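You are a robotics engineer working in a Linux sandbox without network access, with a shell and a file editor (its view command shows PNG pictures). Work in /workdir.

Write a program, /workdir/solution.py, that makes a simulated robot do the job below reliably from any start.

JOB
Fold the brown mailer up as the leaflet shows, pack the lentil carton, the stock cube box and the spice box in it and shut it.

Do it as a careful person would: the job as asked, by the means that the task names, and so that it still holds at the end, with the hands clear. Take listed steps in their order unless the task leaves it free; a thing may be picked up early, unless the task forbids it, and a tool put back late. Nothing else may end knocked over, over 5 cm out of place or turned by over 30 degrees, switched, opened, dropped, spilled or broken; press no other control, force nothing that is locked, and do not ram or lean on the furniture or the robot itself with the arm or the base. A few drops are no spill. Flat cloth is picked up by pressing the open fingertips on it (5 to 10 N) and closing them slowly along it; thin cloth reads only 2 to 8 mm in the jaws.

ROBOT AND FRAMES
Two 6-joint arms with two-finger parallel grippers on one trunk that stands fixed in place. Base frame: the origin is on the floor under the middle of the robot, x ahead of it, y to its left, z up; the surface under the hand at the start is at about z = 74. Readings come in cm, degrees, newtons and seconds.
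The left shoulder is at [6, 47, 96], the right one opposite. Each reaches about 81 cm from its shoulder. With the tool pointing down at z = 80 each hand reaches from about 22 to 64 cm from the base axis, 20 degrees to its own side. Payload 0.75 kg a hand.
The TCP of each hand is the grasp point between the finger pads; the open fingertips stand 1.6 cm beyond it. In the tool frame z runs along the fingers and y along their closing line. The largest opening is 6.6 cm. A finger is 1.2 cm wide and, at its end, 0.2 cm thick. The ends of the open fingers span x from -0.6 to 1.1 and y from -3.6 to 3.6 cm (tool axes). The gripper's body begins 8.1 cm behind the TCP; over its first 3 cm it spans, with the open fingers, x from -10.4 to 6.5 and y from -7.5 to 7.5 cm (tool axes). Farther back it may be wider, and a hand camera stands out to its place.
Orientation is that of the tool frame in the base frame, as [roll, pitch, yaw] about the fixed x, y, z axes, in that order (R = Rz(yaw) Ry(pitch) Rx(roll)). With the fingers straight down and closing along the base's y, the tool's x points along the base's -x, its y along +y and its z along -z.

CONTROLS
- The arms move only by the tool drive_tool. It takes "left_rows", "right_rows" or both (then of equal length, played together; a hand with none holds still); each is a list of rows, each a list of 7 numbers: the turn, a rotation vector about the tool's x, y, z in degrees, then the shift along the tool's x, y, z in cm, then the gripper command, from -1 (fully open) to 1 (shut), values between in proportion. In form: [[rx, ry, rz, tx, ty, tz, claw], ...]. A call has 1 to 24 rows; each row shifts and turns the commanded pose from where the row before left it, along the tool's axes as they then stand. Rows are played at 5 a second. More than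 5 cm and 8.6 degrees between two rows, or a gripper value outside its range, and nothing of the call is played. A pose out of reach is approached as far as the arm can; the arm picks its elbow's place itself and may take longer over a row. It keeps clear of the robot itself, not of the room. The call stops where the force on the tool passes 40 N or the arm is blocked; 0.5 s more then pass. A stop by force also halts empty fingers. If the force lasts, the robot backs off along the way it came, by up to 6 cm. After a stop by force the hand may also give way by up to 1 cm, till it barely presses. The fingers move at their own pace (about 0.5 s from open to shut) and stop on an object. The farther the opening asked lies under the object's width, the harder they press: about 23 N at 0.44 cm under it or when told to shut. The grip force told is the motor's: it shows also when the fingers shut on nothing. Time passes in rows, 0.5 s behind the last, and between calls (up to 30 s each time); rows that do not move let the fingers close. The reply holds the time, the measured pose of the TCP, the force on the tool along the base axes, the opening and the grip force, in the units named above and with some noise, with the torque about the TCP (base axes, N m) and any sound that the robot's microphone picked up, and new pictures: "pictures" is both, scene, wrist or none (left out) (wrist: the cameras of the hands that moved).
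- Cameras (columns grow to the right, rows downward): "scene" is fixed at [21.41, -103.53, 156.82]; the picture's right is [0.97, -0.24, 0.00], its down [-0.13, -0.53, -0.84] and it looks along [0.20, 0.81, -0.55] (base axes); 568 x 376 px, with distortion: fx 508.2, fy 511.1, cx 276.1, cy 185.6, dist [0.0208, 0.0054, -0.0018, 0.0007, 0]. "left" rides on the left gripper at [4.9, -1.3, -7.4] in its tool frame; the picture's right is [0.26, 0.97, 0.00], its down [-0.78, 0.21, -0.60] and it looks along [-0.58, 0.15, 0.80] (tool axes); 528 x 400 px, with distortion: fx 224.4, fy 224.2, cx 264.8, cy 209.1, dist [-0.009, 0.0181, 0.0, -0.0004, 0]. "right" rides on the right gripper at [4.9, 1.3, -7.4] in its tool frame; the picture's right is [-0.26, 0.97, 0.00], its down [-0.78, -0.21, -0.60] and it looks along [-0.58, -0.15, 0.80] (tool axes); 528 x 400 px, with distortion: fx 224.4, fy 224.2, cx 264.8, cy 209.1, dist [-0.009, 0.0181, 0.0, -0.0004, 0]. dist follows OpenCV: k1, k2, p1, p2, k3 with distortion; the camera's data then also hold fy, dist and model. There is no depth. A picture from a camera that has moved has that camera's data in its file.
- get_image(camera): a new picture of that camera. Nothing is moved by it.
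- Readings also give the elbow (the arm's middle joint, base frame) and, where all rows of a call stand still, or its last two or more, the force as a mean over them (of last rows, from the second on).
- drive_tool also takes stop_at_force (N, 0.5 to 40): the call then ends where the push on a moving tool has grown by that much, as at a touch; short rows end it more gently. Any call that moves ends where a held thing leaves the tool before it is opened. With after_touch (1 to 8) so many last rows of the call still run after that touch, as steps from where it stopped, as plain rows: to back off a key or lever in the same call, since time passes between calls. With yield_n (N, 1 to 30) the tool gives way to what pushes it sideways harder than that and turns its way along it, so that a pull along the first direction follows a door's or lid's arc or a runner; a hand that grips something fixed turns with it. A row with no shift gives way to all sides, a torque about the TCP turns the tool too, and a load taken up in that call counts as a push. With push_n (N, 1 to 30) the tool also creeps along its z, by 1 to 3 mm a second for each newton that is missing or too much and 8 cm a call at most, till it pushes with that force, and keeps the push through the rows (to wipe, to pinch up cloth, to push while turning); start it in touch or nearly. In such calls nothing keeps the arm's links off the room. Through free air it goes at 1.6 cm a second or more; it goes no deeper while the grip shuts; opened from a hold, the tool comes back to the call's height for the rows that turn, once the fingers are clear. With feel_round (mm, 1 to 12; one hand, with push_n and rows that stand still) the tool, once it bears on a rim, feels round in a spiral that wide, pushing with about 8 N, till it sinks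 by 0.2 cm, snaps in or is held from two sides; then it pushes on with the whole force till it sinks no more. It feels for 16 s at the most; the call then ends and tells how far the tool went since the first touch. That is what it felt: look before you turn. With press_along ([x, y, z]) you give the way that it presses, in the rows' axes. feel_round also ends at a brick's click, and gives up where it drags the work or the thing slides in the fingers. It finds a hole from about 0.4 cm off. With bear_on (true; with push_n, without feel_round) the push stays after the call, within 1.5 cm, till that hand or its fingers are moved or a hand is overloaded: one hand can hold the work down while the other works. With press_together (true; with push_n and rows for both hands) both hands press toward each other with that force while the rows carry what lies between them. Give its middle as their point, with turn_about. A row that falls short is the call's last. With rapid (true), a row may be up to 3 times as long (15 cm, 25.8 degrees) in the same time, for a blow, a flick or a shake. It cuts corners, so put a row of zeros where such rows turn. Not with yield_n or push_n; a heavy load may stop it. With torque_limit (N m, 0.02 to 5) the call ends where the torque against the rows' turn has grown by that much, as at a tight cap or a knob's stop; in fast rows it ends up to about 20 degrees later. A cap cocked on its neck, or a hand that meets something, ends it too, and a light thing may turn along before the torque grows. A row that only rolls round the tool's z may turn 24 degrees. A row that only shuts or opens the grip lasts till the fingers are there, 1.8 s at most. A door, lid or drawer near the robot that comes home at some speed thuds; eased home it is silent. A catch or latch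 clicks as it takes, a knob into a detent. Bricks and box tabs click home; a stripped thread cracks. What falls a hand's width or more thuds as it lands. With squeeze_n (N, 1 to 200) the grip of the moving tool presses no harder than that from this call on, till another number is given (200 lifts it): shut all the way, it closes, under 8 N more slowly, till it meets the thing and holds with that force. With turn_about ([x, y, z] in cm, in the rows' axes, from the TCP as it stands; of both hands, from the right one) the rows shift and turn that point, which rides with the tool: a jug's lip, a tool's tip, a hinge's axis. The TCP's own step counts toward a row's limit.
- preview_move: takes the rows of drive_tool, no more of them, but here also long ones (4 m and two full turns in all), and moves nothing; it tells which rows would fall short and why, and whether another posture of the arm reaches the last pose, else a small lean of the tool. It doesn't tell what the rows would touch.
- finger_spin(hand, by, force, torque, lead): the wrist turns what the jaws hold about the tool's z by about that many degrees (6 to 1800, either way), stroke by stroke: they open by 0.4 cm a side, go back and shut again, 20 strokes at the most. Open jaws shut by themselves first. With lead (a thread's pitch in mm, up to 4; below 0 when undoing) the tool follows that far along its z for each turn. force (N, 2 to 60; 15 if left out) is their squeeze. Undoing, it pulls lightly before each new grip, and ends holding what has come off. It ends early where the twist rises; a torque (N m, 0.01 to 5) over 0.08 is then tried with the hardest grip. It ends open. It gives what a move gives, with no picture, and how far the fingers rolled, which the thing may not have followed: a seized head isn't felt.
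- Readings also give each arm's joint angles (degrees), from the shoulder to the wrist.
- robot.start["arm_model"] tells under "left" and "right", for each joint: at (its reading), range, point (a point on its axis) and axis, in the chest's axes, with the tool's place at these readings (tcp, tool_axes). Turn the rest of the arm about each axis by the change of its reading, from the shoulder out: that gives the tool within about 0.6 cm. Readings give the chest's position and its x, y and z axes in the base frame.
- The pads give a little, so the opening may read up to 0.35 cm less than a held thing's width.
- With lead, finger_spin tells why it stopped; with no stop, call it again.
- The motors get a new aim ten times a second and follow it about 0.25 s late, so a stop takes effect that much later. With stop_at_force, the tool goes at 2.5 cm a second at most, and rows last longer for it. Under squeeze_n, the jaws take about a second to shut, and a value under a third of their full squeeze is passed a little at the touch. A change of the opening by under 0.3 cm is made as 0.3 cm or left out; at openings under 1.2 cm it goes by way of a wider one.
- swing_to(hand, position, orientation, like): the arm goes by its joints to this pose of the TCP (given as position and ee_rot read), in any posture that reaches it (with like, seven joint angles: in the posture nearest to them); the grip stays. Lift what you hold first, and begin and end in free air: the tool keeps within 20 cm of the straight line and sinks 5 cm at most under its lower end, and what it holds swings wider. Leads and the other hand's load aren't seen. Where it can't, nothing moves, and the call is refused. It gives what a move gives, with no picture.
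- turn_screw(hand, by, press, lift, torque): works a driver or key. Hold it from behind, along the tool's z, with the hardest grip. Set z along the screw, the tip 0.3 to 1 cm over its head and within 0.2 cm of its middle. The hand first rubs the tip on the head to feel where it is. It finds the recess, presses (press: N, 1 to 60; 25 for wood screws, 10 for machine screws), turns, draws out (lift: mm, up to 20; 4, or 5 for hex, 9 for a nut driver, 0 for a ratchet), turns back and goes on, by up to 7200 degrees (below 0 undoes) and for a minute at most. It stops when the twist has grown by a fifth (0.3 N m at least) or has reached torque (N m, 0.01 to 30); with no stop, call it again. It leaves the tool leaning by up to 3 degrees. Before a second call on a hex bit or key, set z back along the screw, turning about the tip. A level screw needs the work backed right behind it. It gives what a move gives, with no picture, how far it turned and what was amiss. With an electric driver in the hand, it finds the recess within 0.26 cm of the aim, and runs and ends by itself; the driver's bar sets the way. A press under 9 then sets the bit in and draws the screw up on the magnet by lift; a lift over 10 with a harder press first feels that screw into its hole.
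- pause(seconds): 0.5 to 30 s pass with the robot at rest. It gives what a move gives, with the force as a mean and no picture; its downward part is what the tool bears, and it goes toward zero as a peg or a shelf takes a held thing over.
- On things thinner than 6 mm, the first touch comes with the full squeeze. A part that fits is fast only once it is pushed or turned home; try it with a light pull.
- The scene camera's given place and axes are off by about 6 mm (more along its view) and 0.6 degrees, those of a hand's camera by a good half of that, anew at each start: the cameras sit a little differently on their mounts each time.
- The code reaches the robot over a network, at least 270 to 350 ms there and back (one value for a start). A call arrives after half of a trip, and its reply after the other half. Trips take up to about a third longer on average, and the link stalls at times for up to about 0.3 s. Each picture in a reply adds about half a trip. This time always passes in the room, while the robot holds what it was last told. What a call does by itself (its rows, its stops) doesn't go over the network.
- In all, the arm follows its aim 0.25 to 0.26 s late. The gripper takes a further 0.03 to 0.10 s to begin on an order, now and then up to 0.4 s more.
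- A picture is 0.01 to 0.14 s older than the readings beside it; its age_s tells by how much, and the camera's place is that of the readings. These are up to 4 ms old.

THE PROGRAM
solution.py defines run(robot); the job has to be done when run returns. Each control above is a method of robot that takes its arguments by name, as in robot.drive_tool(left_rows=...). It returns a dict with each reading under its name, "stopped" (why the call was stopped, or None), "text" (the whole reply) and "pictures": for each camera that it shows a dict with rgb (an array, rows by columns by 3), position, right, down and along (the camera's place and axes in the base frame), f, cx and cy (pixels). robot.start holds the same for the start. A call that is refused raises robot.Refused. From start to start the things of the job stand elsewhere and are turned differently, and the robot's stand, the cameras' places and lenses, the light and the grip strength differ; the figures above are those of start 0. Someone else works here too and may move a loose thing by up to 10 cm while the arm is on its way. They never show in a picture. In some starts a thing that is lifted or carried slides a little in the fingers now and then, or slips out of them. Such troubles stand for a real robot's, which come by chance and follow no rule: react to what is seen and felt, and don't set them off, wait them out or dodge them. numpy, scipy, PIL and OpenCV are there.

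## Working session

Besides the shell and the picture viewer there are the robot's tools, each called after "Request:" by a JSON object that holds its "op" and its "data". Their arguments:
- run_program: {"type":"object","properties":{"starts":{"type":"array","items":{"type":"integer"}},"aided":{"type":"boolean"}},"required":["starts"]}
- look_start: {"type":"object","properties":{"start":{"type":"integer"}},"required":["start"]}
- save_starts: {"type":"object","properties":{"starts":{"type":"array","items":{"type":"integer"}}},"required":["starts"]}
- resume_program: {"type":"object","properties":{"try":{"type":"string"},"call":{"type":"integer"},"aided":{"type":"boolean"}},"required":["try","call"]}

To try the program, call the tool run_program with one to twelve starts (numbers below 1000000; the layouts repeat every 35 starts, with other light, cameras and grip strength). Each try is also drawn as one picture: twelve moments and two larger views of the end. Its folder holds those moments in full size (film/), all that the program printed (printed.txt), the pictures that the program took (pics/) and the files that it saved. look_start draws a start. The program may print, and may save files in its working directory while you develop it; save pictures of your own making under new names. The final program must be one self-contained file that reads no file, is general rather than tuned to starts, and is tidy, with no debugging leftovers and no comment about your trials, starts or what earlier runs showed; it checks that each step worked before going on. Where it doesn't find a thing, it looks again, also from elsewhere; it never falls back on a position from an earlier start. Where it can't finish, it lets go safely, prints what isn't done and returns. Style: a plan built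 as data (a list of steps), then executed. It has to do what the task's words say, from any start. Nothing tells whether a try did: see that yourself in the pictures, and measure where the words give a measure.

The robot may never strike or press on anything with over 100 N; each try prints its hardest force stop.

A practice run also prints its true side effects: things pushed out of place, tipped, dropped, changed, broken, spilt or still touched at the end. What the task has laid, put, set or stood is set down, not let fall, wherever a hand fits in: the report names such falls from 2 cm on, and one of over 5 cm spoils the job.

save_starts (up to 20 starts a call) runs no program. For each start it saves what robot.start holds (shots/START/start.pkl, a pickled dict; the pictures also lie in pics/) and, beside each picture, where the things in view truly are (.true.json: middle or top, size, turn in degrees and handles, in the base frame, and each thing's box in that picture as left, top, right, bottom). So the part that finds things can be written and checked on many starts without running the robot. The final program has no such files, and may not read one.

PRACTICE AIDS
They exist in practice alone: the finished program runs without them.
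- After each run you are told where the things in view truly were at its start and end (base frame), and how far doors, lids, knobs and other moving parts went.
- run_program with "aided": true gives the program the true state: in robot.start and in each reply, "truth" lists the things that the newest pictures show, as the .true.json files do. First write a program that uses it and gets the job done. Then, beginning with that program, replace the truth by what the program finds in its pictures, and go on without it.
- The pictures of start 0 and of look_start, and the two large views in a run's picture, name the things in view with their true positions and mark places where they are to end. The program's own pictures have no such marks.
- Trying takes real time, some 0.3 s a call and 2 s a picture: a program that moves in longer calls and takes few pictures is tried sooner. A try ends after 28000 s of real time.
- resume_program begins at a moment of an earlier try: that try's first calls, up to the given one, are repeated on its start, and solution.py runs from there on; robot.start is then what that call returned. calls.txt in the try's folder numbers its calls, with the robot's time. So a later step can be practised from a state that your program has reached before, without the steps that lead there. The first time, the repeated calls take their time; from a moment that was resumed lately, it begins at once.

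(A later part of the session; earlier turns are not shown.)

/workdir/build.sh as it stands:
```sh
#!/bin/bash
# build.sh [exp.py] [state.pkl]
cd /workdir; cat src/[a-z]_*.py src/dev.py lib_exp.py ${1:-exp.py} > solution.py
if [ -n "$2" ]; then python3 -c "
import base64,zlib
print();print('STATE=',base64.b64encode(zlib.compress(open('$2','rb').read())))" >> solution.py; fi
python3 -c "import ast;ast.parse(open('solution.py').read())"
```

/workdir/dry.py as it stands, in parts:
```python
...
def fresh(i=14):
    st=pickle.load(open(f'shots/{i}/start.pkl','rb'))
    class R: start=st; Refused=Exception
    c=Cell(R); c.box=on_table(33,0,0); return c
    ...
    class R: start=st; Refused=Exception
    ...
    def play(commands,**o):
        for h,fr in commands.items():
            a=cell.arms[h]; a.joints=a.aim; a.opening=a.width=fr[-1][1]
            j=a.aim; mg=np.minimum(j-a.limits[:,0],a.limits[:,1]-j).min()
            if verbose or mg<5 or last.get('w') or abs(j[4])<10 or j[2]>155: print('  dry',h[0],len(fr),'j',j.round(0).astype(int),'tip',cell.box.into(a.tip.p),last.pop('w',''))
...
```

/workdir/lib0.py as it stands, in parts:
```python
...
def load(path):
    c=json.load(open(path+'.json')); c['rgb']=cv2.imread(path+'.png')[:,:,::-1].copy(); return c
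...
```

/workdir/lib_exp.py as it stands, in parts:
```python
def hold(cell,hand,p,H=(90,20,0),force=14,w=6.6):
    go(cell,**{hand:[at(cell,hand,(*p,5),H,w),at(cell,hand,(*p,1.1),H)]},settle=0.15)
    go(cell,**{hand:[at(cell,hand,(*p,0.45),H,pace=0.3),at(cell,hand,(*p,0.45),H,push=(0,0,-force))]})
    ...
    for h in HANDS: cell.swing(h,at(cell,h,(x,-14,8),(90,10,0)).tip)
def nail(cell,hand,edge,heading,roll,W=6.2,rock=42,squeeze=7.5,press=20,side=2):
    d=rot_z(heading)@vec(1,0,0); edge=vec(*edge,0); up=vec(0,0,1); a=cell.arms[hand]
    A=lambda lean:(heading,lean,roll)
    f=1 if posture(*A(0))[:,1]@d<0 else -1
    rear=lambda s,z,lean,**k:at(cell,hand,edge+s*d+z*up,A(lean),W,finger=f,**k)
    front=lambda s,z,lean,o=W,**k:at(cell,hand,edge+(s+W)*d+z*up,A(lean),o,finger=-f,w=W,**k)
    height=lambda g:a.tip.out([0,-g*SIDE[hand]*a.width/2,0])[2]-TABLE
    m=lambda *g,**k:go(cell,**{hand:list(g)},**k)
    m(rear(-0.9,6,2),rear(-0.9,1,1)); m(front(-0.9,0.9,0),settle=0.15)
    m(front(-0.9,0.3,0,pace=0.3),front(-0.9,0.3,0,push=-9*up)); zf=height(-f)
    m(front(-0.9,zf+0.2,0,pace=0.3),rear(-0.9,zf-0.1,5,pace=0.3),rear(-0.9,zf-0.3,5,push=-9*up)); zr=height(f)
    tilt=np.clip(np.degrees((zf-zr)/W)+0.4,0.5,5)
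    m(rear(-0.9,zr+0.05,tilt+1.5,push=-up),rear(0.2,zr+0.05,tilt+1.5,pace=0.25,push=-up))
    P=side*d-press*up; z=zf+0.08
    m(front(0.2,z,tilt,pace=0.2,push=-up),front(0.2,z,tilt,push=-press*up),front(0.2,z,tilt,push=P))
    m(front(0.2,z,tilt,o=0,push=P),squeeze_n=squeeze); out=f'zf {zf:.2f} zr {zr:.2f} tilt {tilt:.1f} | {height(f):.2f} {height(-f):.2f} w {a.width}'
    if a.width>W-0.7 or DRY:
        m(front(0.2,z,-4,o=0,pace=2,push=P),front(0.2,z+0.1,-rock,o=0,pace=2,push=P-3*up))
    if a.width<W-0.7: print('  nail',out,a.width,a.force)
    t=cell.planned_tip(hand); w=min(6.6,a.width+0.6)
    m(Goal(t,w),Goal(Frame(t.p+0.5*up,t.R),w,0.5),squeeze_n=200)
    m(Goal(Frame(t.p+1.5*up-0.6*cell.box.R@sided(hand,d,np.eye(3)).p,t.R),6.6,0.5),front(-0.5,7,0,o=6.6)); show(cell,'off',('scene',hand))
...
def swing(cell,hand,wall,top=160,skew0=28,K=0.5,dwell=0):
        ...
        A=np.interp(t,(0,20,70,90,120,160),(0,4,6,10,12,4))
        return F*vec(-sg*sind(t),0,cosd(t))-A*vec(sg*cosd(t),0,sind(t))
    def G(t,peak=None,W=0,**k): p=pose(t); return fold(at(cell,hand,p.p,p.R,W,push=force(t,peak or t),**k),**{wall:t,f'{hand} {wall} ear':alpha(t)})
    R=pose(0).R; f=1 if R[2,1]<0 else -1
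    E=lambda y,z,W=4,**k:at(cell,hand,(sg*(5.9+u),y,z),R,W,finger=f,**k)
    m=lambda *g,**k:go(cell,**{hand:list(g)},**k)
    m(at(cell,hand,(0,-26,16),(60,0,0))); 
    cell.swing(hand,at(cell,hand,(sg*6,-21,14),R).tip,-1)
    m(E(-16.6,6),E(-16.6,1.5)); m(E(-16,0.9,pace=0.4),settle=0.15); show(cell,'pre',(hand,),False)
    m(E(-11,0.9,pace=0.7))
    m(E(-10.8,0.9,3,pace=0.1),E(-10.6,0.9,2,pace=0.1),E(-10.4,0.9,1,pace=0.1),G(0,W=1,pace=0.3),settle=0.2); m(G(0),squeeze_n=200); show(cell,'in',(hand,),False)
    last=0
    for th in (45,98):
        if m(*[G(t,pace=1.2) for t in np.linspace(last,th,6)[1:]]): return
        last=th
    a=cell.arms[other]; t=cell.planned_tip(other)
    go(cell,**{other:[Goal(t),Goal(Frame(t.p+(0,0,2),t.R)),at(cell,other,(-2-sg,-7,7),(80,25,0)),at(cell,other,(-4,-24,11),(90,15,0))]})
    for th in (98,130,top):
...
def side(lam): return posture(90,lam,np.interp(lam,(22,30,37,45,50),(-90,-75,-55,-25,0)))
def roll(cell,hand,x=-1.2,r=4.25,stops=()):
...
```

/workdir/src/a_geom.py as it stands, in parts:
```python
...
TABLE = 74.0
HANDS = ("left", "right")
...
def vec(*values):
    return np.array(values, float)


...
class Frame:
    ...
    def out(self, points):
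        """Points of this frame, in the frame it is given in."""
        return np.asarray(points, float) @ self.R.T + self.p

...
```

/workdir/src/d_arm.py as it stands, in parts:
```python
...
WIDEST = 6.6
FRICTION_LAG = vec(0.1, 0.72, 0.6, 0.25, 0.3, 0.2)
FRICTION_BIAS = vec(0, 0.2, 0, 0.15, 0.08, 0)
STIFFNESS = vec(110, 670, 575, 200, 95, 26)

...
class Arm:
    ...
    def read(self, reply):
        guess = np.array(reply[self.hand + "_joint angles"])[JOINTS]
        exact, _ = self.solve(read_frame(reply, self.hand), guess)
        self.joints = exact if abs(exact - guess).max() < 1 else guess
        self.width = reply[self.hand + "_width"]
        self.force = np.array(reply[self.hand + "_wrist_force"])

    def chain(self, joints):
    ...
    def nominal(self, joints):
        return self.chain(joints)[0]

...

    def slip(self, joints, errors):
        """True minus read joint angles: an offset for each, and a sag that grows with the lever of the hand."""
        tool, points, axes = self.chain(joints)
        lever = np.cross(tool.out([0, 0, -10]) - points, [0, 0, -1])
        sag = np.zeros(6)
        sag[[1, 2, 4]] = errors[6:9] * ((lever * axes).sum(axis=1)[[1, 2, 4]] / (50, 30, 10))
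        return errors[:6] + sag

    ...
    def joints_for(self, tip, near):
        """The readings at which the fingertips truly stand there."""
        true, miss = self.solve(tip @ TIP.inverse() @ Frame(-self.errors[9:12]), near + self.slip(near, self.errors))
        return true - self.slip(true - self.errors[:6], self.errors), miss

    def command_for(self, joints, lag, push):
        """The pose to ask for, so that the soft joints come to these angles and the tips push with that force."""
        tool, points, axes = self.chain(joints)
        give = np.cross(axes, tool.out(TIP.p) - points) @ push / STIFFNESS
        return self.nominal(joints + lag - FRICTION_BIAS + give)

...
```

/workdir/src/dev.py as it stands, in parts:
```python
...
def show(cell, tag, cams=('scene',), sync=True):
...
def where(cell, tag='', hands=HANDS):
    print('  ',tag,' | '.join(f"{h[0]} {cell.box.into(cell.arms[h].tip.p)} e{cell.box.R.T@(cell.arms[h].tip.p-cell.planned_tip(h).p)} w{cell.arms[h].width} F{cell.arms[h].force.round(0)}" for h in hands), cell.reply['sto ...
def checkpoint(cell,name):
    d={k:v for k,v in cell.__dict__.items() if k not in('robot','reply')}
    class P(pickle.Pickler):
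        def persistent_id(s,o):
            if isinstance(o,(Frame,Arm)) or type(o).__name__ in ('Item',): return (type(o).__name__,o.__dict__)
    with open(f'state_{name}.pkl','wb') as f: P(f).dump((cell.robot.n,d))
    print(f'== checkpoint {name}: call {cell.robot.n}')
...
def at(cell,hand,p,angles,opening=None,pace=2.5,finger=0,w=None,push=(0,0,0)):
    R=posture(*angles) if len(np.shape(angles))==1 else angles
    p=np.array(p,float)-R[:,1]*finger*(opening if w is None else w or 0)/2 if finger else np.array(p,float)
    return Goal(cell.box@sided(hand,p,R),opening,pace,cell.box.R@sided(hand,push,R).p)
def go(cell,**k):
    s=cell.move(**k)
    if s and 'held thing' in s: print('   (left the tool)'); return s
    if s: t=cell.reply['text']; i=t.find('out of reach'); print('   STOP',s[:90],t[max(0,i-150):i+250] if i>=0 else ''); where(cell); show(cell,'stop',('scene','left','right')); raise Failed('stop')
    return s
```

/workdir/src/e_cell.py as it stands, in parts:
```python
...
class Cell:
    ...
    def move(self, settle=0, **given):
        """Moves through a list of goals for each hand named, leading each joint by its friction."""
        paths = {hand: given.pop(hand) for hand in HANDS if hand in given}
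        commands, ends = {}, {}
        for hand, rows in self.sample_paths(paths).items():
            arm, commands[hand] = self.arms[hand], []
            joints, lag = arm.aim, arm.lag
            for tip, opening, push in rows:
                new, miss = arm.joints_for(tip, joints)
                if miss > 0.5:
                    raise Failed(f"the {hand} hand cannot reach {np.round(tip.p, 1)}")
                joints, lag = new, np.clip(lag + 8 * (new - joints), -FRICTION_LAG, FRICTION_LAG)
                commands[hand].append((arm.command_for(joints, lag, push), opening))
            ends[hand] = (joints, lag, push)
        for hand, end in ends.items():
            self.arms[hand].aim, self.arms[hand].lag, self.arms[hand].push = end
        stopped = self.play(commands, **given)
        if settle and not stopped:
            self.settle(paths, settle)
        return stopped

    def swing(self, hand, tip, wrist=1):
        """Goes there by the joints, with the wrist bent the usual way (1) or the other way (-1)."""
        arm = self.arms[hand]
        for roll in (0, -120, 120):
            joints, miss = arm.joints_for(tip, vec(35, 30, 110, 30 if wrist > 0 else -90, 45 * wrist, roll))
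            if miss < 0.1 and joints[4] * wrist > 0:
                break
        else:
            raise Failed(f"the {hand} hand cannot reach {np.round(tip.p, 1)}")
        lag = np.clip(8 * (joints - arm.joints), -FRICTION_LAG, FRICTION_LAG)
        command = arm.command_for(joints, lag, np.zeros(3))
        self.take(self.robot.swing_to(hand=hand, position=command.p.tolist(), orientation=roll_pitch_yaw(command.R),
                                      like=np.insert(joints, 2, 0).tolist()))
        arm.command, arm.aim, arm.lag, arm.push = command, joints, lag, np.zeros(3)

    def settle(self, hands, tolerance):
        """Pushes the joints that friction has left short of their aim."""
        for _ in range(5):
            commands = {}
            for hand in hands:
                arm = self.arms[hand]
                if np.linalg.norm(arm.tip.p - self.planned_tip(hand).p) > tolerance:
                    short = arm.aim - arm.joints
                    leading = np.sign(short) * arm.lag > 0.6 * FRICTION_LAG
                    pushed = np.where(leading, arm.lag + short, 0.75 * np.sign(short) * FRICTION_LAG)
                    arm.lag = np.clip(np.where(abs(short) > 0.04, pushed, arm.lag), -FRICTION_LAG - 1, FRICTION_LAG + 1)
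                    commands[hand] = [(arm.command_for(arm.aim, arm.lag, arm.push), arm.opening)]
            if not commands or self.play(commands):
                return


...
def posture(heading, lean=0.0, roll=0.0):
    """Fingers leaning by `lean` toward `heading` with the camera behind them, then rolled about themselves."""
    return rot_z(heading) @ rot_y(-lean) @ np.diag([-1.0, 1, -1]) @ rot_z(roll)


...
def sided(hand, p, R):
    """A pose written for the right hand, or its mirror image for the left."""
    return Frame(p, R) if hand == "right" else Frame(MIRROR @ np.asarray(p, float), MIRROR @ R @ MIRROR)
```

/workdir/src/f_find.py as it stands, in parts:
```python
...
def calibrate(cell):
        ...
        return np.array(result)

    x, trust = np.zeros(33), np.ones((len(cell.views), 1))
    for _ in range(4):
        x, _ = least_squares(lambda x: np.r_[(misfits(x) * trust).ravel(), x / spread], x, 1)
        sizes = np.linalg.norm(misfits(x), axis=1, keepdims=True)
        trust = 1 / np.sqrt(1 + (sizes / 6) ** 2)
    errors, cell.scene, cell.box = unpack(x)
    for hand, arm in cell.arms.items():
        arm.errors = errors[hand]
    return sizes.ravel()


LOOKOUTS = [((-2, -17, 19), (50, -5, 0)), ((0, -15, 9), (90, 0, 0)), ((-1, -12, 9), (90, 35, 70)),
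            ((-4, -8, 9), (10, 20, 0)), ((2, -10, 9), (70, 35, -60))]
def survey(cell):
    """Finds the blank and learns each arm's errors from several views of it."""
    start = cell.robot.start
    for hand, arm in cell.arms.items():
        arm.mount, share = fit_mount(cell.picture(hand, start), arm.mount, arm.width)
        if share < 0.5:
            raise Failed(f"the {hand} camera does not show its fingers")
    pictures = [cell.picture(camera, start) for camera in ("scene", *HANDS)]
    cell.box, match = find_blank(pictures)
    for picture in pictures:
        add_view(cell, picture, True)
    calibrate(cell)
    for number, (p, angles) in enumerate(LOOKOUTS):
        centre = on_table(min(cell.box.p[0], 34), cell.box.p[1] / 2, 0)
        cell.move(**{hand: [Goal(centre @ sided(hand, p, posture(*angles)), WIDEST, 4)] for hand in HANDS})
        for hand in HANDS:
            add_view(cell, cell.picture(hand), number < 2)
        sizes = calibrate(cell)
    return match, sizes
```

Request:
{"op": "resume_program", "data": {"try": "runs/032_start14", "call": 288, "aided": true}}

```text
start 14: the program ran to its end; ended at 503 s after 19 calls; force stops 1, the hardest at 40 N; side effects: soup box is still touched; picture: runs/035_start14/film.png
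truly, at the start (base frame, cm): brown mailer middle [30.8, -5.0, 74.1], turned -89.0 degrees; lentil carton middle [47.6, 31.2, 74.9], turned -108.0 degrees; brown mailer inside top [31.2, -5.0, 74.3], turned -89.0 degrees; stock cube box middle [53.2, 22.5, 74.9], turned -101.0 degrees; spice box middle [52.0, -25.6, 74.9], turned -78.0 degrees; brown mailer left inner wall middle [30.5, 14.2, 74.1], turned to 0.0 degrees (shut 90.0, open 0.0); brown mailer left wall top middle [30.5, 11.0, 74.1], turned to 0.0 degrees (shut 90.0, open 0.0); brown mailer back wall middle [39.6, -4.8, 74.1], turned to -0.0 degrees (shut 90.0, open 0.0); brown mailer right outer wall middle [31.1, -17.7, 74.1], turned to -0.0 degrees (shut 90.0, open 0.0); brown mailer left outer wall middle [30.6, 7.8, 74.1], turned to -0.0 degrees (shut 90.0, open 0.0); brown mailer right back ear middle [39.7, -16.9, 74.1], turned to 0.0 degrees (shut 90.0, open 0.0); brown mailer left back ear middle [39.3, 7.3, 74.1], turned to 0.0 degrees (shut 90.0, open 0.0); brown mailer right wall top middle [31.1, -21.0, 74.1], turned to 0.0 degrees (shut 90.0, open 0.0); brown mailer front wall middle [22.1, -5.1, 74.1], turned to 0.0 degrees (shut 90.0, open 0.0); brown mailer right front ear middle [22.4, -17.2, 74.1], turned to -0.0 degrees (shut 90.0, open 0.0); brown mailer left front ear middle [21.9, 7.0, 74.1], turned to -0.0 degrees (shut 90.0, open 0.0)
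truly, at the end (base frame, cm): brown mailer middle [41.0, 1.9, 74.1], turned -85.0 degrees; lentil carton middle [47.6, 31.2, 74.9], turned -108.0 degrees; brown mailer inside top [41.4, 1.9, 74.3], turned -85.0 degrees; stock cube box middle [53.3, 22.6, 74.9], turned -102.0 degrees; spice box middle [52.0, -25.6, 74.9], turned -78.0 degrees; brown mailer left inner wall middle [39.4, 20.9, 74.8], turned to 13.4 degrees (shut 90.0, open 0.0); brown mailer right front ear middle [37.9, -8.4, 77.4], turned to 78.4 degrees (shut 90.0, open 0.0); brown mailer left wall top middle [39.6, 17.8, 74.2], turned to 0.6 degrees (shut 90.0, open 0.0); brown mailer front wall middle [34.5, 1.4, 77.0], turned to 79.1 degrees (shut 90.0, open 0.0); brown mailer right outer wall middle [42.0, -10.8, 74.2], turned to 0.1 degrees (shut 90.0, open 0.0); brown mailer right back ear middle [46.0, -7.9, 77.5], turned to 75.2 degrees (shut 90.0, open 0.0); brown mailer left outer wall middle [39.9, 14.6, 74.2], turned to 0.0 degrees (shut 90.0, open 0.0); brown mailer back wall middle [47.6, 2.4, 77.0], turned to 75.0 degrees (shut 90.0, open 0.0); brown mailer right wall top middle [42.3, -14.0, 74.2], turned to 0.6 degrees (shut 90.0, open 0.0); brown mailer left back ear middle [44.2, 12.3, 77.5], turned to 77.2 degrees (shut 90.0, open 0.0); brown mailer left front ear middle [36.2, 11.6, 77.4], turned to 77.8 degrees (shut 90.0, open 0.0)
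truly, parts that move: brown mailer left inner wall turns from 90 (shut) to 0 (open) degrees: 0 at the start, 0 to 13.4 on the way, 13.4 at the end; brown mailer left wall top turns from 90 (shut) to 0 (open) degrees: 0 at the start, 0 to 0.6 on the way, 0.6 at the end; brown mailer back wall turns from 90 (shut) to 0 (open) degrees: -0 at the start, -0 to 75 on the way, 75 at the end; brown mailer right outer wall turns from 90 (shut) to 0 (open) degrees: -0 at the start, -0 to 0.1 on the way, 0.1 at the end; brown mailer left outer wall turns from 90 (shut) to 0 (open) degrees: -0 at the start, -0 to -0 on the way, 0 at the end; brown mailer right back ear turns from 90 (shut) to 0 (open) degrees: 0 at the start, 0 to 75.3 on the way, 75.2 at the end; brown mailer left back ear turns from 90 (shut) to 0 (open) degrees: 0 at the start, 0 to 77.2 on the way, 77.2 at the end; brown mailer right wall top turns from 90 (shut) to 0 (open) degrees: 0 at the start, 0 to 0.6 on the way, 0.6 at the end
   STOP stopped in row 6 (left hand): the force on the tool passed its limit at 40 N (the readings 
    l [ 0.3 20.6  2.3] e[0. 0. 0.] w4.96 F[-1.  1.  3.] | r [-1.7 -4.5  0.4] e[0. 0. 0.] w0.0 F[-3. -2.  2.] stopped in row 6 (left hand): the force on the tool passed its limit at 40 N (the readings are from after the stop); the commanded pose is now the measured one
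[stop] [41.0, 1.9, 74.1] 4.7 F=79 B=75 Lfe=78 Lbe=77 Li=13 Rfe=78 Rbe=75 Ri=14
['e "solution.py", line 941, in experiment', 'File "solution.py", line 926, in roll', 'ile "solution.py", line 917, in <lambda>', 'File "solution.py", line 814, in go', '<run_path>.Failed: stop']
```

```bash
cd /workdir; cat > exp.py <<'E'
def experiment(cell):
    rng=np.random.default_rng(int(cell.arms['left'].joints[0]*100)); D=[]
    for n in range(22):
        q={}
        for h,a in cell.arms.items():
            while True:
                t=sided(h,(rng.uniform(27,50),rng.uniform(-24,-13),TABLE+rng.uniform(12,20)),posture(rng.uniform(20,110),rng.uniform(0,55),rng.uniform(-90,90)))
                wr=1 if n%4 else -1
                j,m=a.joints_for(t,vec(35,30,110,30 if wr>0 else -90,45*wr,0))
                if m<0.1 and j[4]*wr>15 and np.minimum(j-a.limits[:,0],a.limits[:,1]-j).min()>8 and j[2]>35: break
            try: cell.swing(h,t,wr); q[h]=a.aim.copy()
            except cell.robot.Refused: pass
        if not q: continue
        s={h:rng.choice([-1.,1],6) for h in q}
        for k,sg in enumerate((1,-1,1)):
            cmd={h:q[h]+sg*s[h]*1.6 for h in q}
            if cell.play({h:[(cell.arms[h].nominal(q[h]+f*sg*s[h]*1.6),6.6) for f in (0,0.4,0.8,1)] for h in q}): break
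            if k:
                for h in q: D.append((h,cmd[h],cell.arms[h].joints.copy(),sg*s[h],cell.arms[h].force,cell.reply[h+'_moment']))
    pickle.dump(D,open('lag.pkl','wb')); print(len(D))
E
./build.sh exp.py
```

```text
(no output)
```

Request:
{"op": "run_program", "data": {"starts": [14,3,21]}}

```text
start 14: the program ran to its end; ended at 247 s after 110 calls; force stops 0; side effects: none; picture: runs/036_start14/film.png
truly, at the start (base frame, cm): brown mailer middle [30.8, -5.0, 74.1], turned -89.0 degrees; lentil carton middle [47.6, 31.2, 74.9], turned -108.0 degrees; brown mailer inside top [31.2, -5.0, 74.3], turned -89.0 degrees; stock cube box middle [53.2, 22.5, 74.9], turned -101.0 degrees; spice box middle [52.0, -25.6, 74.9], turned -78.0 degrees; brown mailer left inner wall middle [30.5, 14.2, 74.1], turned to 0.0 degrees (shut 90.0, open 0.0); brown mailer left wall top middle [30.5, 11.0, 74.1], turned to 0.0 degrees (shut 90.0, open 0.0); brown mailer back wall middle [39.6, -4.8, 74.1], turned to -0.0 degrees (shut 90.0, open 0.0); brown mailer right outer wall middle [31.1, -17.7, 74.1], turned to -0.0 degrees (shut 90.0, open 0.0); brown mailer left outer wall middle [30.6, 7.8, 74.1], turned to -0.0 degrees (shut 90.0, open 0.0); brown mailer right back ear middle [39.7, -16.9, 74.1], turned to 0.0 degrees (shut 90.0, open 0.0); brown mailer left back ear middle [39.3, 7.3, 74.1], turned to 0.0 degrees (shut 90.0, open 0.0); brown mailer right wall top middle [31.1, -21.0, 74.1], turned to 0.0 degrees (shut 90.0, open 0.0); brown mailer front wall middle [22.1, -5.1, 74.1], turned to 0.0 degrees (shut 90.0, open 0.0); brown mailer right front ear middle [22.4, -17.2, 74.1], turned to -0.0 degrees (shut 90.0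, open 0.0); brown mailer left front ear middle [21.9, 7.0, 74.1], turned to -0.0 degrees (shut 90.0, open 0.0)
truly, at the end (base frame, cm): brown mailer middle [30.8, -5.0, 74.1], turned -89.0 degrees; lentil carton middle [47.6, 31.2, 74.9], turned -108.0 degrees; brown mailer inside top [31.2, -5.0, 74.3], turned -89.0 degrees; stock cube box middle [53.2, 22.5, 74.9], turned -101.0 degrees; spice box middle [52.0, -25.6, 74.9], turned -78.0 degrees; brown mailer right wall top middle [31.1, -21.0, 74.1], turned to 0.0 degrees (shut 90.0, open 0.0); brown mailer right inner wall middle [31.2, -24.1, 74.1], turned to 0.0 degrees (shut 90.0, open 0.0); brown mailer right outer wall middle [31.1, -17.7, 74.1], turned to -0.0 degrees (shut 90.0, open 0.0); brown mailer right back ear middle [39.7, -16.9, 74.1], turned to 0.0 degrees (shut 90.0, open 0.0); brown mailer right front ear middle [22.4, -17.2, 74.1], turned to -0.0 degrees (shut 90.0, open 0.0); brown mailer left inner wall middle [30.5, 14.2, 74.1], turned to 0.0 degrees (shut 90.0, open 0.0); eight-sided hub middle [26.0, -38.5, 77.9], turned -90.0 degrees; brown mailer left wall top middle [30.5, 11.0, 74.1], turned to 0.0 degrees (shut 90.0, open 0.0); marble foot middle [40.0, -38.5, 76.7], turned -90.0 degrees; brown mailer left outer wall middle [30.6, 7.8, 74.1], turned to -0.0 degrees (shut 90.0, open 0.0); brown mailer left back ear middle [39.3, 7.3, 74.1], turned to 0.0 degrees (shut 90.0, open 0.0)
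truly, parts that move: brown mailer left inner wall turns from 90 (shut) to 0 (open) degrees: 0 at the start, 0 to 0 on the way, 0 at the end; brown mailer left wall top turns from 90 (shut) to 0 (open) degrees: 0 at the start, 0 to 0 on the way, 0 at the end; brown mailer back wall turns from 90 (shut) to 0 (open) degrees: -0 at the start, -0 to -0 on the way, -0 at the end; brown mailer right outer wall turns from 90 (shut) to 0 (open) degrees: -0 at the start, -0 to -0 on the way, -0 at the end; brown mailer left outer wall turns from 90 (shut) to 0 (open) degrees: -0 at the start, -0 to -0 on the way, -0 at the end; brown mailer right back ear turns from 90 (shut) to 0 (open) degrees: 0 at the start, 0 to 0 on the way, 0 at the end; brown mailer left back ear turns from 90 (shut) to 0 (open) degrees: 0 at the start, 0 to 0 on the way, 0 at the end; brown mailer right wall top turns from 90 (shut) to 0 (open) degrees: 0 at the start, 0 to 0 on the way, 0 at the end
88

start 3: the program ran to its end; ended at 246 s after 110 calls; force stops 0; side effects: none; picture: runs/036_start3/film.png
truly, at the start (base frame, cm): brown mailer middle [36.3, -7.9, 74.1], turned -66.0 degrees; lentil carton middle [42.5, 26.2, 74.9], turned -60.0 degrees; brown mailer inside top [36.7, -7.7, 74.3], turned -66.0 degrees; stock cube box middle [46.7, 18.0, 74.9], turned -91.0 degrees; spice box middle [54.0, -23.8, 74.9], turned -83.0 degrees; brown mailer front wall middle [28.3, -11.5, 74.1], turned to 0.0 degrees (shut 90.0, open 0.0); brown mailer right front ear middle [33.4, -22.5, 74.1], turned to -0.0 degrees (shut 90.0, open 0.0); brown mailer left wall top middle [29.7, 6.7, 74.1], turned to 0.0 degrees (shut 90.0, open 0.0); brown mailer left inner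 wall middle [28.4, 9.6, 74.1], turned to 0.0 degrees (shut 90.0, open 0.0); brown mailer left back ear middle [39.2, 6.7, 74.1], turned to 0.0 degrees (shut 90.0, open 0.0); brown mailer left outer wall middle [31.0, 3.7, 74.1], turned to -0.0 degrees (shut 90.0, open 0.0); brown mailer right outer wall middle [41.6, -19.5, 74.1], turned to -0.0 degrees (shut 90.0, open 0.0); brown mailer right wall top middle [42.9, -22.4, 74.1], turned to 0.0 degrees (shut 90.0, open 0.0); brown mailer right inner wall middle [44.2, -25.3, 74.1], turned to 0.0 degrees (shut 90.0, open 0.0); brown mailer left lid wing middle [47.8, 9.2, 74.1], turned to 0.0 degrees (shut 90.0, open 0.0); brown mailer left front ear middle [23.4, -0.4, 74.1], turned to -0.0 degrees (shut 90.0, open 0.0)
truly, at the end (base frame, cm): brown mailer middle [36.3, -7.9, 74.1], turned -66.0 degrees; lentil carton middle [42.5, 26.2, 74.9], turned -60.0 degrees; brown mailer inside top [36.7, -7.7, 74.3], turned -66.0 degrees; stock cube box middle [46.7, 18.0, 74.9], turned -91.0 degrees; spice box middle [54.0, -23.8, 74.9], turned -83.0 degrees; brown mailer right front ear middle [33.4, -22.5, 74.1], turned to -0.0 degrees (shut 90.0, open 0.0); brown mailer right outer wall middle [41.6, -19.5, 74.1], turned to -0.0 degrees (shut 90.0, open 0.0); brown mailer right wall top middle [42.9, -22.4, 74.1], turned to 0.0 degrees (shut 90.0, open 0.0); brown mailer right inner wall middle [44.2, -25.3, 74.1], turned to 0.0 degrees (shut 90.0, open 0.0); eight-sided hub middle [26.0, -38.5, 77.9], turned -90.0 degrees; brown mailer front wall middle [28.3, -11.5, 74.1], turned to 0.0 degrees (shut 90.0, open 0.0); brown mailer left inner wall middle [28.4, 9.6, 74.1], turned to 0.0 degrees (shut 90.0, open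 0.0); marble foot middle [40.0, -38.5, 76.7], turned -90.0 degrees; brown mailer left wall top middle [29.7, 6.7, 74.1], turned to 0.0 degrees (shut 90.0, open 0.0); brown mailer left outer wall middle [31.0, 3.7, 74.1], turned to -0.0 degrees (shut 90.0, open 0.0); brown mailer right back ear middle [49.2, -15.3, 74.1], turned to 0.0 degrees (shut 90.0, open 0.0)
truly, parts that move: brown mailer front wall turns from 90 (shut) to 0 (open) degrees: 0 at the start, 0 to 0 on the way, 0 at the end; brown mailer right front ear turns from 90 (shut) to 0 (open) degrees: -0 at the start, -0 to -0 on the way, -0 at the end; brown mailer left wall top turns from 90 (shut) to 0 (open) degrees: 0 at the start, 0 to 0 on the way, 0 at the end; brown mailer left inner wall turns from 90 (shut) to 0 (open) degrees: 0 at the start, 0 to 0 on the way, 0 at the end; brown mailer left back ear turns from 90 (shut) to 0 (open) degrees: 0 at the start, 0 to 0 on the way, 0 at the end; brown mailer left outer wall turns from 90 (shut) to 0 (open) degrees: -0 at the start, -0 to -0 on the way, -0 at the end; brown mailer right outer wall turns from 90 (shut) to 0 (open) degrees: -0 at the start, -0 to -0 on the way, -0 at the end; brown mailer right wall top turns from 90 (shut) to 0 (open) degrees: 0 at the start, 0 to 0 on the way, 0 at the end
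88

start 21: the program ran to its end; ended at 245 s after 110 calls; force stops 0; side effects: none; picture: runs/036_start21/film.png
truly, at the start (base frame, cm): brown mailer middle [30.0, -0.3, 74.1], turned -93.0 degrees; lentil carton middle [40.6, 31.7, 74.9], turned -73.0 degrees; brown mailer inside top [30.4, -0.3, 74.3], turned -93.0 degrees; stock cube box middle [45.7, 21.7, 74.9], turned -60.0 degrees; spice box middle [49.0, -25.6, 74.9], turned -79.0 degrees; brown mailer left inner wall middle [31.0, 18.9, 74.1], turned to 0.0 degrees (shut 90.0, open 0.0); brown mailer left back ear middle [39.3, 11.4, 74.1], turned to 0.0 degrees (shut 90.0, open 0.0); brown mailer left wall top middle [30.8, 15.7, 74.1], turned to 0.0 degrees (shut 90.0, open 0.0); brown mailer left outer wall middle [30.7, 12.5, 74.1], turned to -0.0 degrees (shut 90.0, open 0.0); brown mailer left lid wing middle [48.1, 9.6, 74.1], turned to 0.0 degrees (shut 90.0, open 0.0); brown mailer left front ear middle [22.0, 12.3, 74.1], turned to -0.0 degrees (shut 90.0, open 0.0); brown mailer right outer wall middle [29.3, -13.0, 74.1], turned to -0.0 degrees (shut 90.0, open 0.0); brown mailer right wall top middle [29.2, -16.2, 74.1], turned to 0.0 degrees (shut 90.0, open 0.0); brown mailer right front ear middle [20.7, -11.9, 74.1], turned to -0.0 degrees (shut 90.0, open 0.0); brown mailer back wall middle [38.8, -0.7, 74.1], turned to -0.0 degrees (shut 90.0, open 0.0); brown mailer right inner wall middle [29.0, -19.4, 74.1], turned to 0.0 degrees (shut 90.0, open 0.0)
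truly, at the end (base frame, cm): brown mailer middle [30.0, -0.3, 74.1], turned -93.0 degrees; lentil carton middle [40.6, 31.7, 74.9], turned -73.0 degrees; stock cube box middle [45.7, 21.7, 74.9], turned -60.0 degrees; spice box middle [49.0, -25.6, 74.9], turned -79.0 degrees; brown mailer left back ear middle [39.3, 11.4, 74.1], turned to 0.0 degrees (shut 90.0, open 0.0); brown mailer left outer wall middle [30.7, 12.5, 74.1], turned to -0.0 degrees (shut 90.0, open 0.0); brown mailer left wall top middle [30.8, 15.7, 74.1], turned to 0.0 degrees (shut 90.0, open 0.0); brown mailer left lid wing middle [48.1, 9.6, 74.1], turned to 0.0 degrees (shut 90.0, open 0.0); brown mailer left inner wall middle [31.0, 18.9, 74.1], turned to 0.0 degrees (shut 90.0, open 0.0); brown mailer back wall middle [38.8, -0.7, 74.1], turned to -0.0 degrees (shut 90.0, open 0.0); brown mailer right lid wing middle [47.0, -12.0, 74.1], turned to 0.0 degrees (shut 90.0, open 0.0); brown mailer lid middle [47.4, -1.2, 74.1], turned to -0.0 degrees (shut 90.0, open 0.0); brown mailer left front ear middle [22.0, 12.3, 74.1], turned to -0.0 degrees (shut 90.0, open 0.0); brown mailer right back ear middle [38.0, -12.8, 74.1], turned to 0.0 degrees (shut 90.0, open 0.0); brown mailer front wall middle [21.2, 0.2, 74.1], turned to 0.0 degrees (shut 90.0, open 0.0); brown mailer tuck flap middle [55.7, -1.6, 74.1], turned to -0.0 degrees (shut 90.0, open 0.0)
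truly, parts that move: brown mailer left inner wall turns from 90 (shut) to 0 (open) degrees: 0 at the start, 0 to 0 on the way, 0 at the end; brown mailer left back ear turns from 90 (shut) to 0 (open) degrees: 0 at the start, 0 to 0 on the way, 0 at the end; brown mailer left wall top turns from 90 (shut) to 0 (open) degrees: 0 at the start, 0 to 0 on the way, 0 at the end; brown mailer left outer wall turns from 90 (shut) to 0 (open) degrees: -0 at the start, -0 to -0 on the way, -0 at the end; brown mailer left lid wing turns from 90 (shut) to 0 (open) degrees: 0 at the start, 0 to 0 on the way, 0 at the end; brown mailer left front ear turns from 90 (shut) to 0 (open) degrees: -0 at the start, -0 to -0 on the way, -0 at the end; brown mailer right outer wall turns from 90 (shut) to 0 (open) degrees: -0 at the start, -0 to -0 on the way, -0 at the end; brown mailer right wall top turns from 90 (shut) to 0 (open) degrees: 0 at the start, 0 to 0 on the way, 0 at the end
88
```

```bash
cd /workdir; cat > t4.py <<'E'
from dry import *
np.set_printoptions(precision=2)
ALL=[]
for st in (14,3,21):
    c=fresh(st); D=pickle.load(open(f'runs/036_start{st}/lag.pkl','rb'))
    for h in HANDS:
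        a=c.arms[h]; d=[x for x in D if x[0]==h]; rows=[]
        for x,y in zip(d[::2],d[1::2]):
            e1=(x[1]-x[2]); e2=(y[1]-y[2]); fr=(e1*x[3]+e2*y[3])/2; b=(e1+e2)/2; q=(x[2]+y[2])/2
            tool,P,A=a.chain(q); lev=lambda p:(np.cross(p-P,[0,0,-1])*A).sum(1)
            L=np.array([lev(P[2]),lev(P[4]),lev(tool.out([0,0,-10]))]); L[0,2:]=0; L[1,3:]=0
            rows.append((fr,b,L,q))
        F=np.array([r[0] for r in rows]); B=np.array([r[1] for r in rows]); ALL.append((st,h,rows))
        print(st,h[0],'fr',F.mean(0),F.std(0),'bias',B.mean(0),B.std(0))
for j in range(1,6):
    print('joint',j)
    for st,h,rows in ALL:
        F=np.array([r[0][j] for r in rows]); B=np.array([r[1][j] for r in rows]); L=np.array([r[2][:,j] for r in rows]); t=L@(0.6,0.6,1)/30
        X=np.c_[np.ones(len(t)),abs(t)]; p=np.linalg.lstsq(X,F,rcond=None)[0]; X2=np.c_[np.ones(len(t)),t]; p2=np.linalg.lstsq(X2,B,rcond=None)[0]
        print('  ',f't {t.min():.2f}..{t.max():.2f}',p,f'{(X@p-F).std():.3f} |',p2,f'{(X2@p2-B).std():.3f}')
E
python3 t4.py
```

```text
14 l fr [0.16 0.69 0.43 0.16 0.22 0.14] [0.08 0.12 0.1  0.2  0.12 0.23] bias [-0.01 -0.86 -0.5   0.05 -0.01  0.08] [0.08 0.14 0.1  0.23 0.11 0.27]
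14 r fr [0.15 0.62 0.35 0.2  0.18 0.12] [0.09 0.12 0.1  0.19 0.16 0.27] bias [ 0.02 -0.78 -0.4   0.11 -0.06 -0.  ] [0.1  0.16 0.1  0.25 0.14 0.27]
3 l fr [0.15 0.66 0.36 0.15 0.23 0.19] [0.07 0.14 0.12 0.12 0.11 0.17] bias [-0.01 -0.85 -0.44  0.04 -0.03  0.07] [0.06 0.2  0.13 0.35 0.13 0.32]
3 r fr [0.15 0.65 0.35 0.18 0.22 0.12] [0.08 0.12 0.11 0.18 0.16 0.23] bias [-0.01 -0.87 -0.38  0.2  -0.01 -0.06] [0.1  0.21 0.11 0.14 0.16 0.2 ]
21 l fr [0.15 0.67 0.35 0.2  0.25 0.11] [0.1  0.13 0.11 0.14 0.17 0.16] bias [-0.02 -0.87 -0.41  0.08  0.03 -0.06] [0.06 0.19 0.13 0.16 0.14 0.17]
21 r fr [0.2  0.6  0.43 0.16 0.18 0.06] [0.07 0.12 0.1  0.14 0.12 0.17] bias [ 0.02 -0.8  -0.44  0.05 -0.04  0.01] [0.08 0.17 0.15 0.18 0.14 0.18]
joint 1
   t 1.31..2.93 [0.09 0.25] 0.076 | [-0.11 -0.32] 0.075
   t 1.53..3.01 [0.12 0.24] 0.071 | [-0.06 -0.34] 0.073
   t 1.51..3.02 [0.07 0.26] 0.075 | [ 0.08 -0.41] 0.083
   t 1.62..2.77 [0.06 0.26] 0.073 | [ 0.26 -0.51] 0.082
   t 1.32..3.15 [0.1  0.25] 0.079 | [ 0.03 -0.39] 0.095
   t 1.27..2.78 [0.08 0.25] 0.058 | [-0.06 -0.35] 0.080
joint 2
   t 1.15..1.57 [0.34 0.06] 0.099 | [ 0.01 -0.36] 0.089
   t 1.13..1.55 [ 0.7  -0.25] 0.098 | [-0.05 -0.25] 0.099
   t 1.18..1.58 [ 0.83 -0.32] 0.115 | [-0.04 -0.27] 0.124
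   t 1.09..1.53 [ 0.38 -0.02] 0.111 | [-0.43  0.04] 0.112
   t 1.04..1.57 [ 0.48 -0.09] 0.113 | [-0.11 -0.21] 0.127
   t 1.18..1.61 [0.28 0.11] 0.095 | [ 0.17 -0.43] 0.141
joint 3
   t -0.19..0.02 [ 0.21 -0.65] 0.196 | [-0.08 -1.68] 0.204
   t -0.18..0.11 [0.17 0.34] 0.191 | [-0.01 -1.87] 0.199
   t -0.21..0.05 [0.14 0.16] 0.123 | [-0.16 -2.5 ] 0.304
   t -0.21..0.08 [0.16 0.16] 0.180 | [ 0.13 -0.8 ] 0.122
   t -0.18..0.09 [0.2  0.01] 0.139 | [ 0.   -1.27] 0.142
   t -0.20..0.09 [0.16 0.04] 0.140 | [-0.03 -1.54] 0.144
joint 4
   t -0.15..0.16 [ 0.26 -0.66] 0.116 | [-0.   -0.47] 0.104
   t -0.14..0.17 [0.14 0.73] 0.153 | [-0.05 -0.63] 0.130
   t -0.14..0.13 [ 0.24 -0.2 ] 0.113 | [-0.02 -0.35] 0.130
   t -0.21..0.17 [ 0.3  -0.98] 0.152 | [-0.01 -1.24] 0.099
   t -0.09..0.17 [ 0.27 -0.44] 0.165 | [ 0.06 -1.1 ] 0.124
   t -0.17..0.23 [ 0.2  -0.34] 0.114 | [-0.03 -0.6 ] 0.128
joint 5
   t -0.00..0.00 [    0.2  -1155.47] 0.230 | [   -0.04 -2292.4 ] 0.258
   t -0.00..0.00 [   0.13 -192.48] 0.265 | [  -0.03 -594.79] 0.266
   t -0.00..0.00 [   0.2  -142.18] 0.168 | [   -0.   -2732.66] 0.280
   t -0.00..0.00 [   0.2  -828.06] 0.222 | [   0.01 -919.5 ] 0.191
   t -0.00..0.00 [    0.16 -2444.93] 0.158 | [  -0.03 1505.75] 0.164
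   t -0.00..0.00 [   0.11 -468.43] 0.172 | [   0.13 1210.23] 0.153
```

```bash
cd /workdir; cat > t4.py <<'E'
from dry import *
np.set_printoptions(precision=3)
rows=[]
for st in (14,3,21):
    c=fresh(st); D=pickle.load(open(f'runs/036_start{st}/lag.pkl','rb'))
    for h in HANDS:
        a=c.arms[h]; d=[x for x in D if x[0]==h]
        for x,y in zip(d[::2],d[1::2]):
            e1=(x[1]-x[2]); e2=(y[1]-y[2]); fr=(e1*x[3]+e2*y[3])/2; b=-(e1+e2)/2; q=(x[2]+y[2])/2
            tool,P,A=a.chain(q); lev=lambda p:(np.cross(p-P,[0,0,-1])*A).sum(1); d=lambda v:(np.cross(v,[0,0,-1])*A).sum(1)
            rows.append((fr,b,np.array([lev(P[2]),lev(P[4]),d(tool.R[:,2]),d(tool.R[:,0]),lev(tool.out([0,0,-10])),lev(tool.out([0,0,-16]))]),h))
F=np.array([r[0] for r in rows]); B=np.array([r[1] for r in rows]); L=np.array([r[2] for r in rows]); H=np.array([r[3]=='left' for r in rows])
def fit(y,X,n):
    p=np.linalg.lstsq(X,y,rcond=None)[0]; print(n,p,f'{(X@p-y).std():.3f} of {y.std():.3f}')
one=np.ones(len(F))
for j in range(1,6):
    for cols in ((0,1,2,3),(4,),(5,)) if j<3 else ((2,3),(4,)):
        fit(B[:,j],L[:,cols,j],f'j{j} sag {cols}')
    fit(F[:,j],np.c_[one,abs(L[:,4,j])],f'j{j} fr')
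print(F.mean(0))
E
python3 t4.py
```

```text
j1 sag (0, 1, 2, 3) [ 0.008  0.02   0.126 -0.02 ] 0.088 of 0.183
j1 sag (4,) [0.022] 0.097 of 0.183
j1 sag (5,) [0.023] 0.091 of 0.183
j1 fr [-0.058  0.018] 0.076 of 0.130
j2 sag (0, 1, 2, 3) [0.    0.017 0.088 0.02 ] 0.122 of 0.127
j2 sag (4,) [0.016] 0.123 of 0.127
j2 sag (5,) [0.017] 0.122 of 0.127
j2 fr [ 0.392 -0.   ] 0.113 of 0.113
j3 sag (2, 3) [0.521 0.049] 0.205 of 0.236
j3 sag (4,) [0.047] 0.206 of 0.236
j3 fr [0.17  0.001] 0.166 of 0.166
j4 sag (2, 3) [ 0.247 -0.002] 0.126 of 0.140
j4 sag (4,) [0.025] 0.126 of 0.140
j4 fr [ 0.235 -0.011] 0.142 of 0.143
j5 sag (2, 3) [-1343.191    -1.334] 0.230 of 0.246
j5 sag (4,) [19.123] 0.242 of 0.246
j5 fr [  0.159 -19.611] 0.210 of 0.212
[0.158 0.649 0.379 0.174 0.211 0.123]
```

```bash
cd /workdir; python3 - <<'E'
s=open('src/d_arm.py').read()
s=s.replace("""FRICTION_LAG = vec(0.1, 0.72, 0.6, 0.25, 0.3, 0.2)
FRICTION_BIAS = vec(0, 0.2, 0, 0.15, 0.08, 0)
""","""FRICTION = vec(0.15, 0, 0.38, 0.17, 0.21, 0.12)
FRICTION_PER_LEVER = vec(0, 0.0165, 0, 0, 0, 0)
SAG_PER_LEVER = vec(0, 0.022, 0.016, 0.047, 0.025, 0)
""")
s=s.replace('''        tool, points, axes = self.chain(joints)
        lever = np.cross(tool.out([0, 0, -10]) - points, [0, 0, -1])
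        sag = np.zeros(6)
        sag[[1, 2, 4]] = errors[6:9] * ((lever * axes).sum(axis=1)[[1, 2, 4]] / (50, 30, 10))
''','''        sag = np.zeros(6)
        sag[[1, 2, 4]] = errors[6:9] * self.levers(joints)[[1, 2, 4]] / (50, 30, 10)
''')
s=s.replace('''    def slip(self''','''    def levers(self, joints):
        """The lever of the hand's weight about each joint."""
        tool, points, axes = self.chain(joints)
        return (np.cross(tool.out([0, 0, -10]) - points, [0, 0, -1]) * axes).sum(axis=1)

    def friction(self, joints):
        """By how much each joint trails its command."""
        return FRICTION + FRICTION_PER_LEVER * abs(self.levers(joints))

    def lead(self, lag, joints, new):
        """How far the command has to be ahead of each joint after this step."""
        friction = self.friction(new)
        return np.clip(lag + 8 * (new - joints), -friction, friction)

    def slip(self''')
s=s.replace("joints + lag - FRICTION_BIAS + give","joints + lag - SAG_PER_LEVER * self.levers(joints) + give")
open('src/d_arm.py','w').write(s)
s=open('src/e_cell.py').read()
s=s.replace("np.clip(lag + 8 * (new - joints), -FRICTION_LAG, FRICTION_LAG)","arm.lead(lag, joints, new)")
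s=s.replace("np.clip(8 * (joints - arm.joints), -FRICTION_LAG, FRICTION_LAG)","arm.lead(0, arm.joints, joints)")
s=s.replace("""                    short = arm.aim - arm.joints
                    leading = np.sign(short) * arm.lag > 0.6 * FRICTION_LAG
                    pushed = np.where(leading, arm.lag + short, 0.75 * np.sign(short) * FRICTION_LAG)
                    arm.lag = np.clip(np.where(abs(short) > 0.04, pushed, arm.lag), -FRICTION_LAG - 1, FRICTION_LAG + 1)
""","""                    short, friction = arm.aim - arm.joints, arm.friction(arm.aim)
                    leading = np.sign(short) * arm.lag > 0.6 * friction
                    pushed = np.where(leading, arm.lag + short, 0.85 * np.sign(short) * friction)
                    arm.lag = np.clip(np.where(abs(short) > 0.04, pushed, arm.lag), -friction - 1, friction + 1)
""")
open('src/e_cell.py','w').write(s)
s=open('src/f_find.py').read()
s=s.replace("""    for number, (p, angles) in enumerate(LOOKOUTS):""","""    for hand, arm in cell.arms.items():
        cell.swing(hand, arm.tip)
    for number, (p, angles) in enumerate(LOOKOUTS):""")
open('src/f_find.py','w').write(s)
s=open('lib_exp.py').read()
s=s.replace("squeeze=7.5,press=20","squeeze=7.5,press=24").replace("0.9,pace=0.4),settle=0.15); show(cell,'pre'","0.8,pace=0.4),settle=0.15); show(cell,'pre'").replace("m(E(-11,0.9,pace=0.7))","m(E(-11,0.8,pace=0.7))")
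open('lib_exp.py','w').write(s)
E
cat > exp.py <<'E'
def experiment(cell):
    L=lambda *a,**k:at(cell,'left',*a,**k); R=lambda *a,**k:at(cell,'right',*a,**k)
    cell.angles.update(back=76)
    go(cell,right=[R((-1,-8,11),side(15))],left=[L((-1,-22,12),(90,45,90))]); where(cell)
    hold(cell,'right',(-1.8,-4.5),side(18),w=0,force=16)
    roll(cell,'left',stops=('under','lift','rest','half','up','over','near','shut'))
    checkpoint(cell,'side1')
E
./build.sh exp.py runs/032_start14/state_ears.pkl; python3 dry.py q | cut -c1-200 | tail -1
```

```text
dry ok
```

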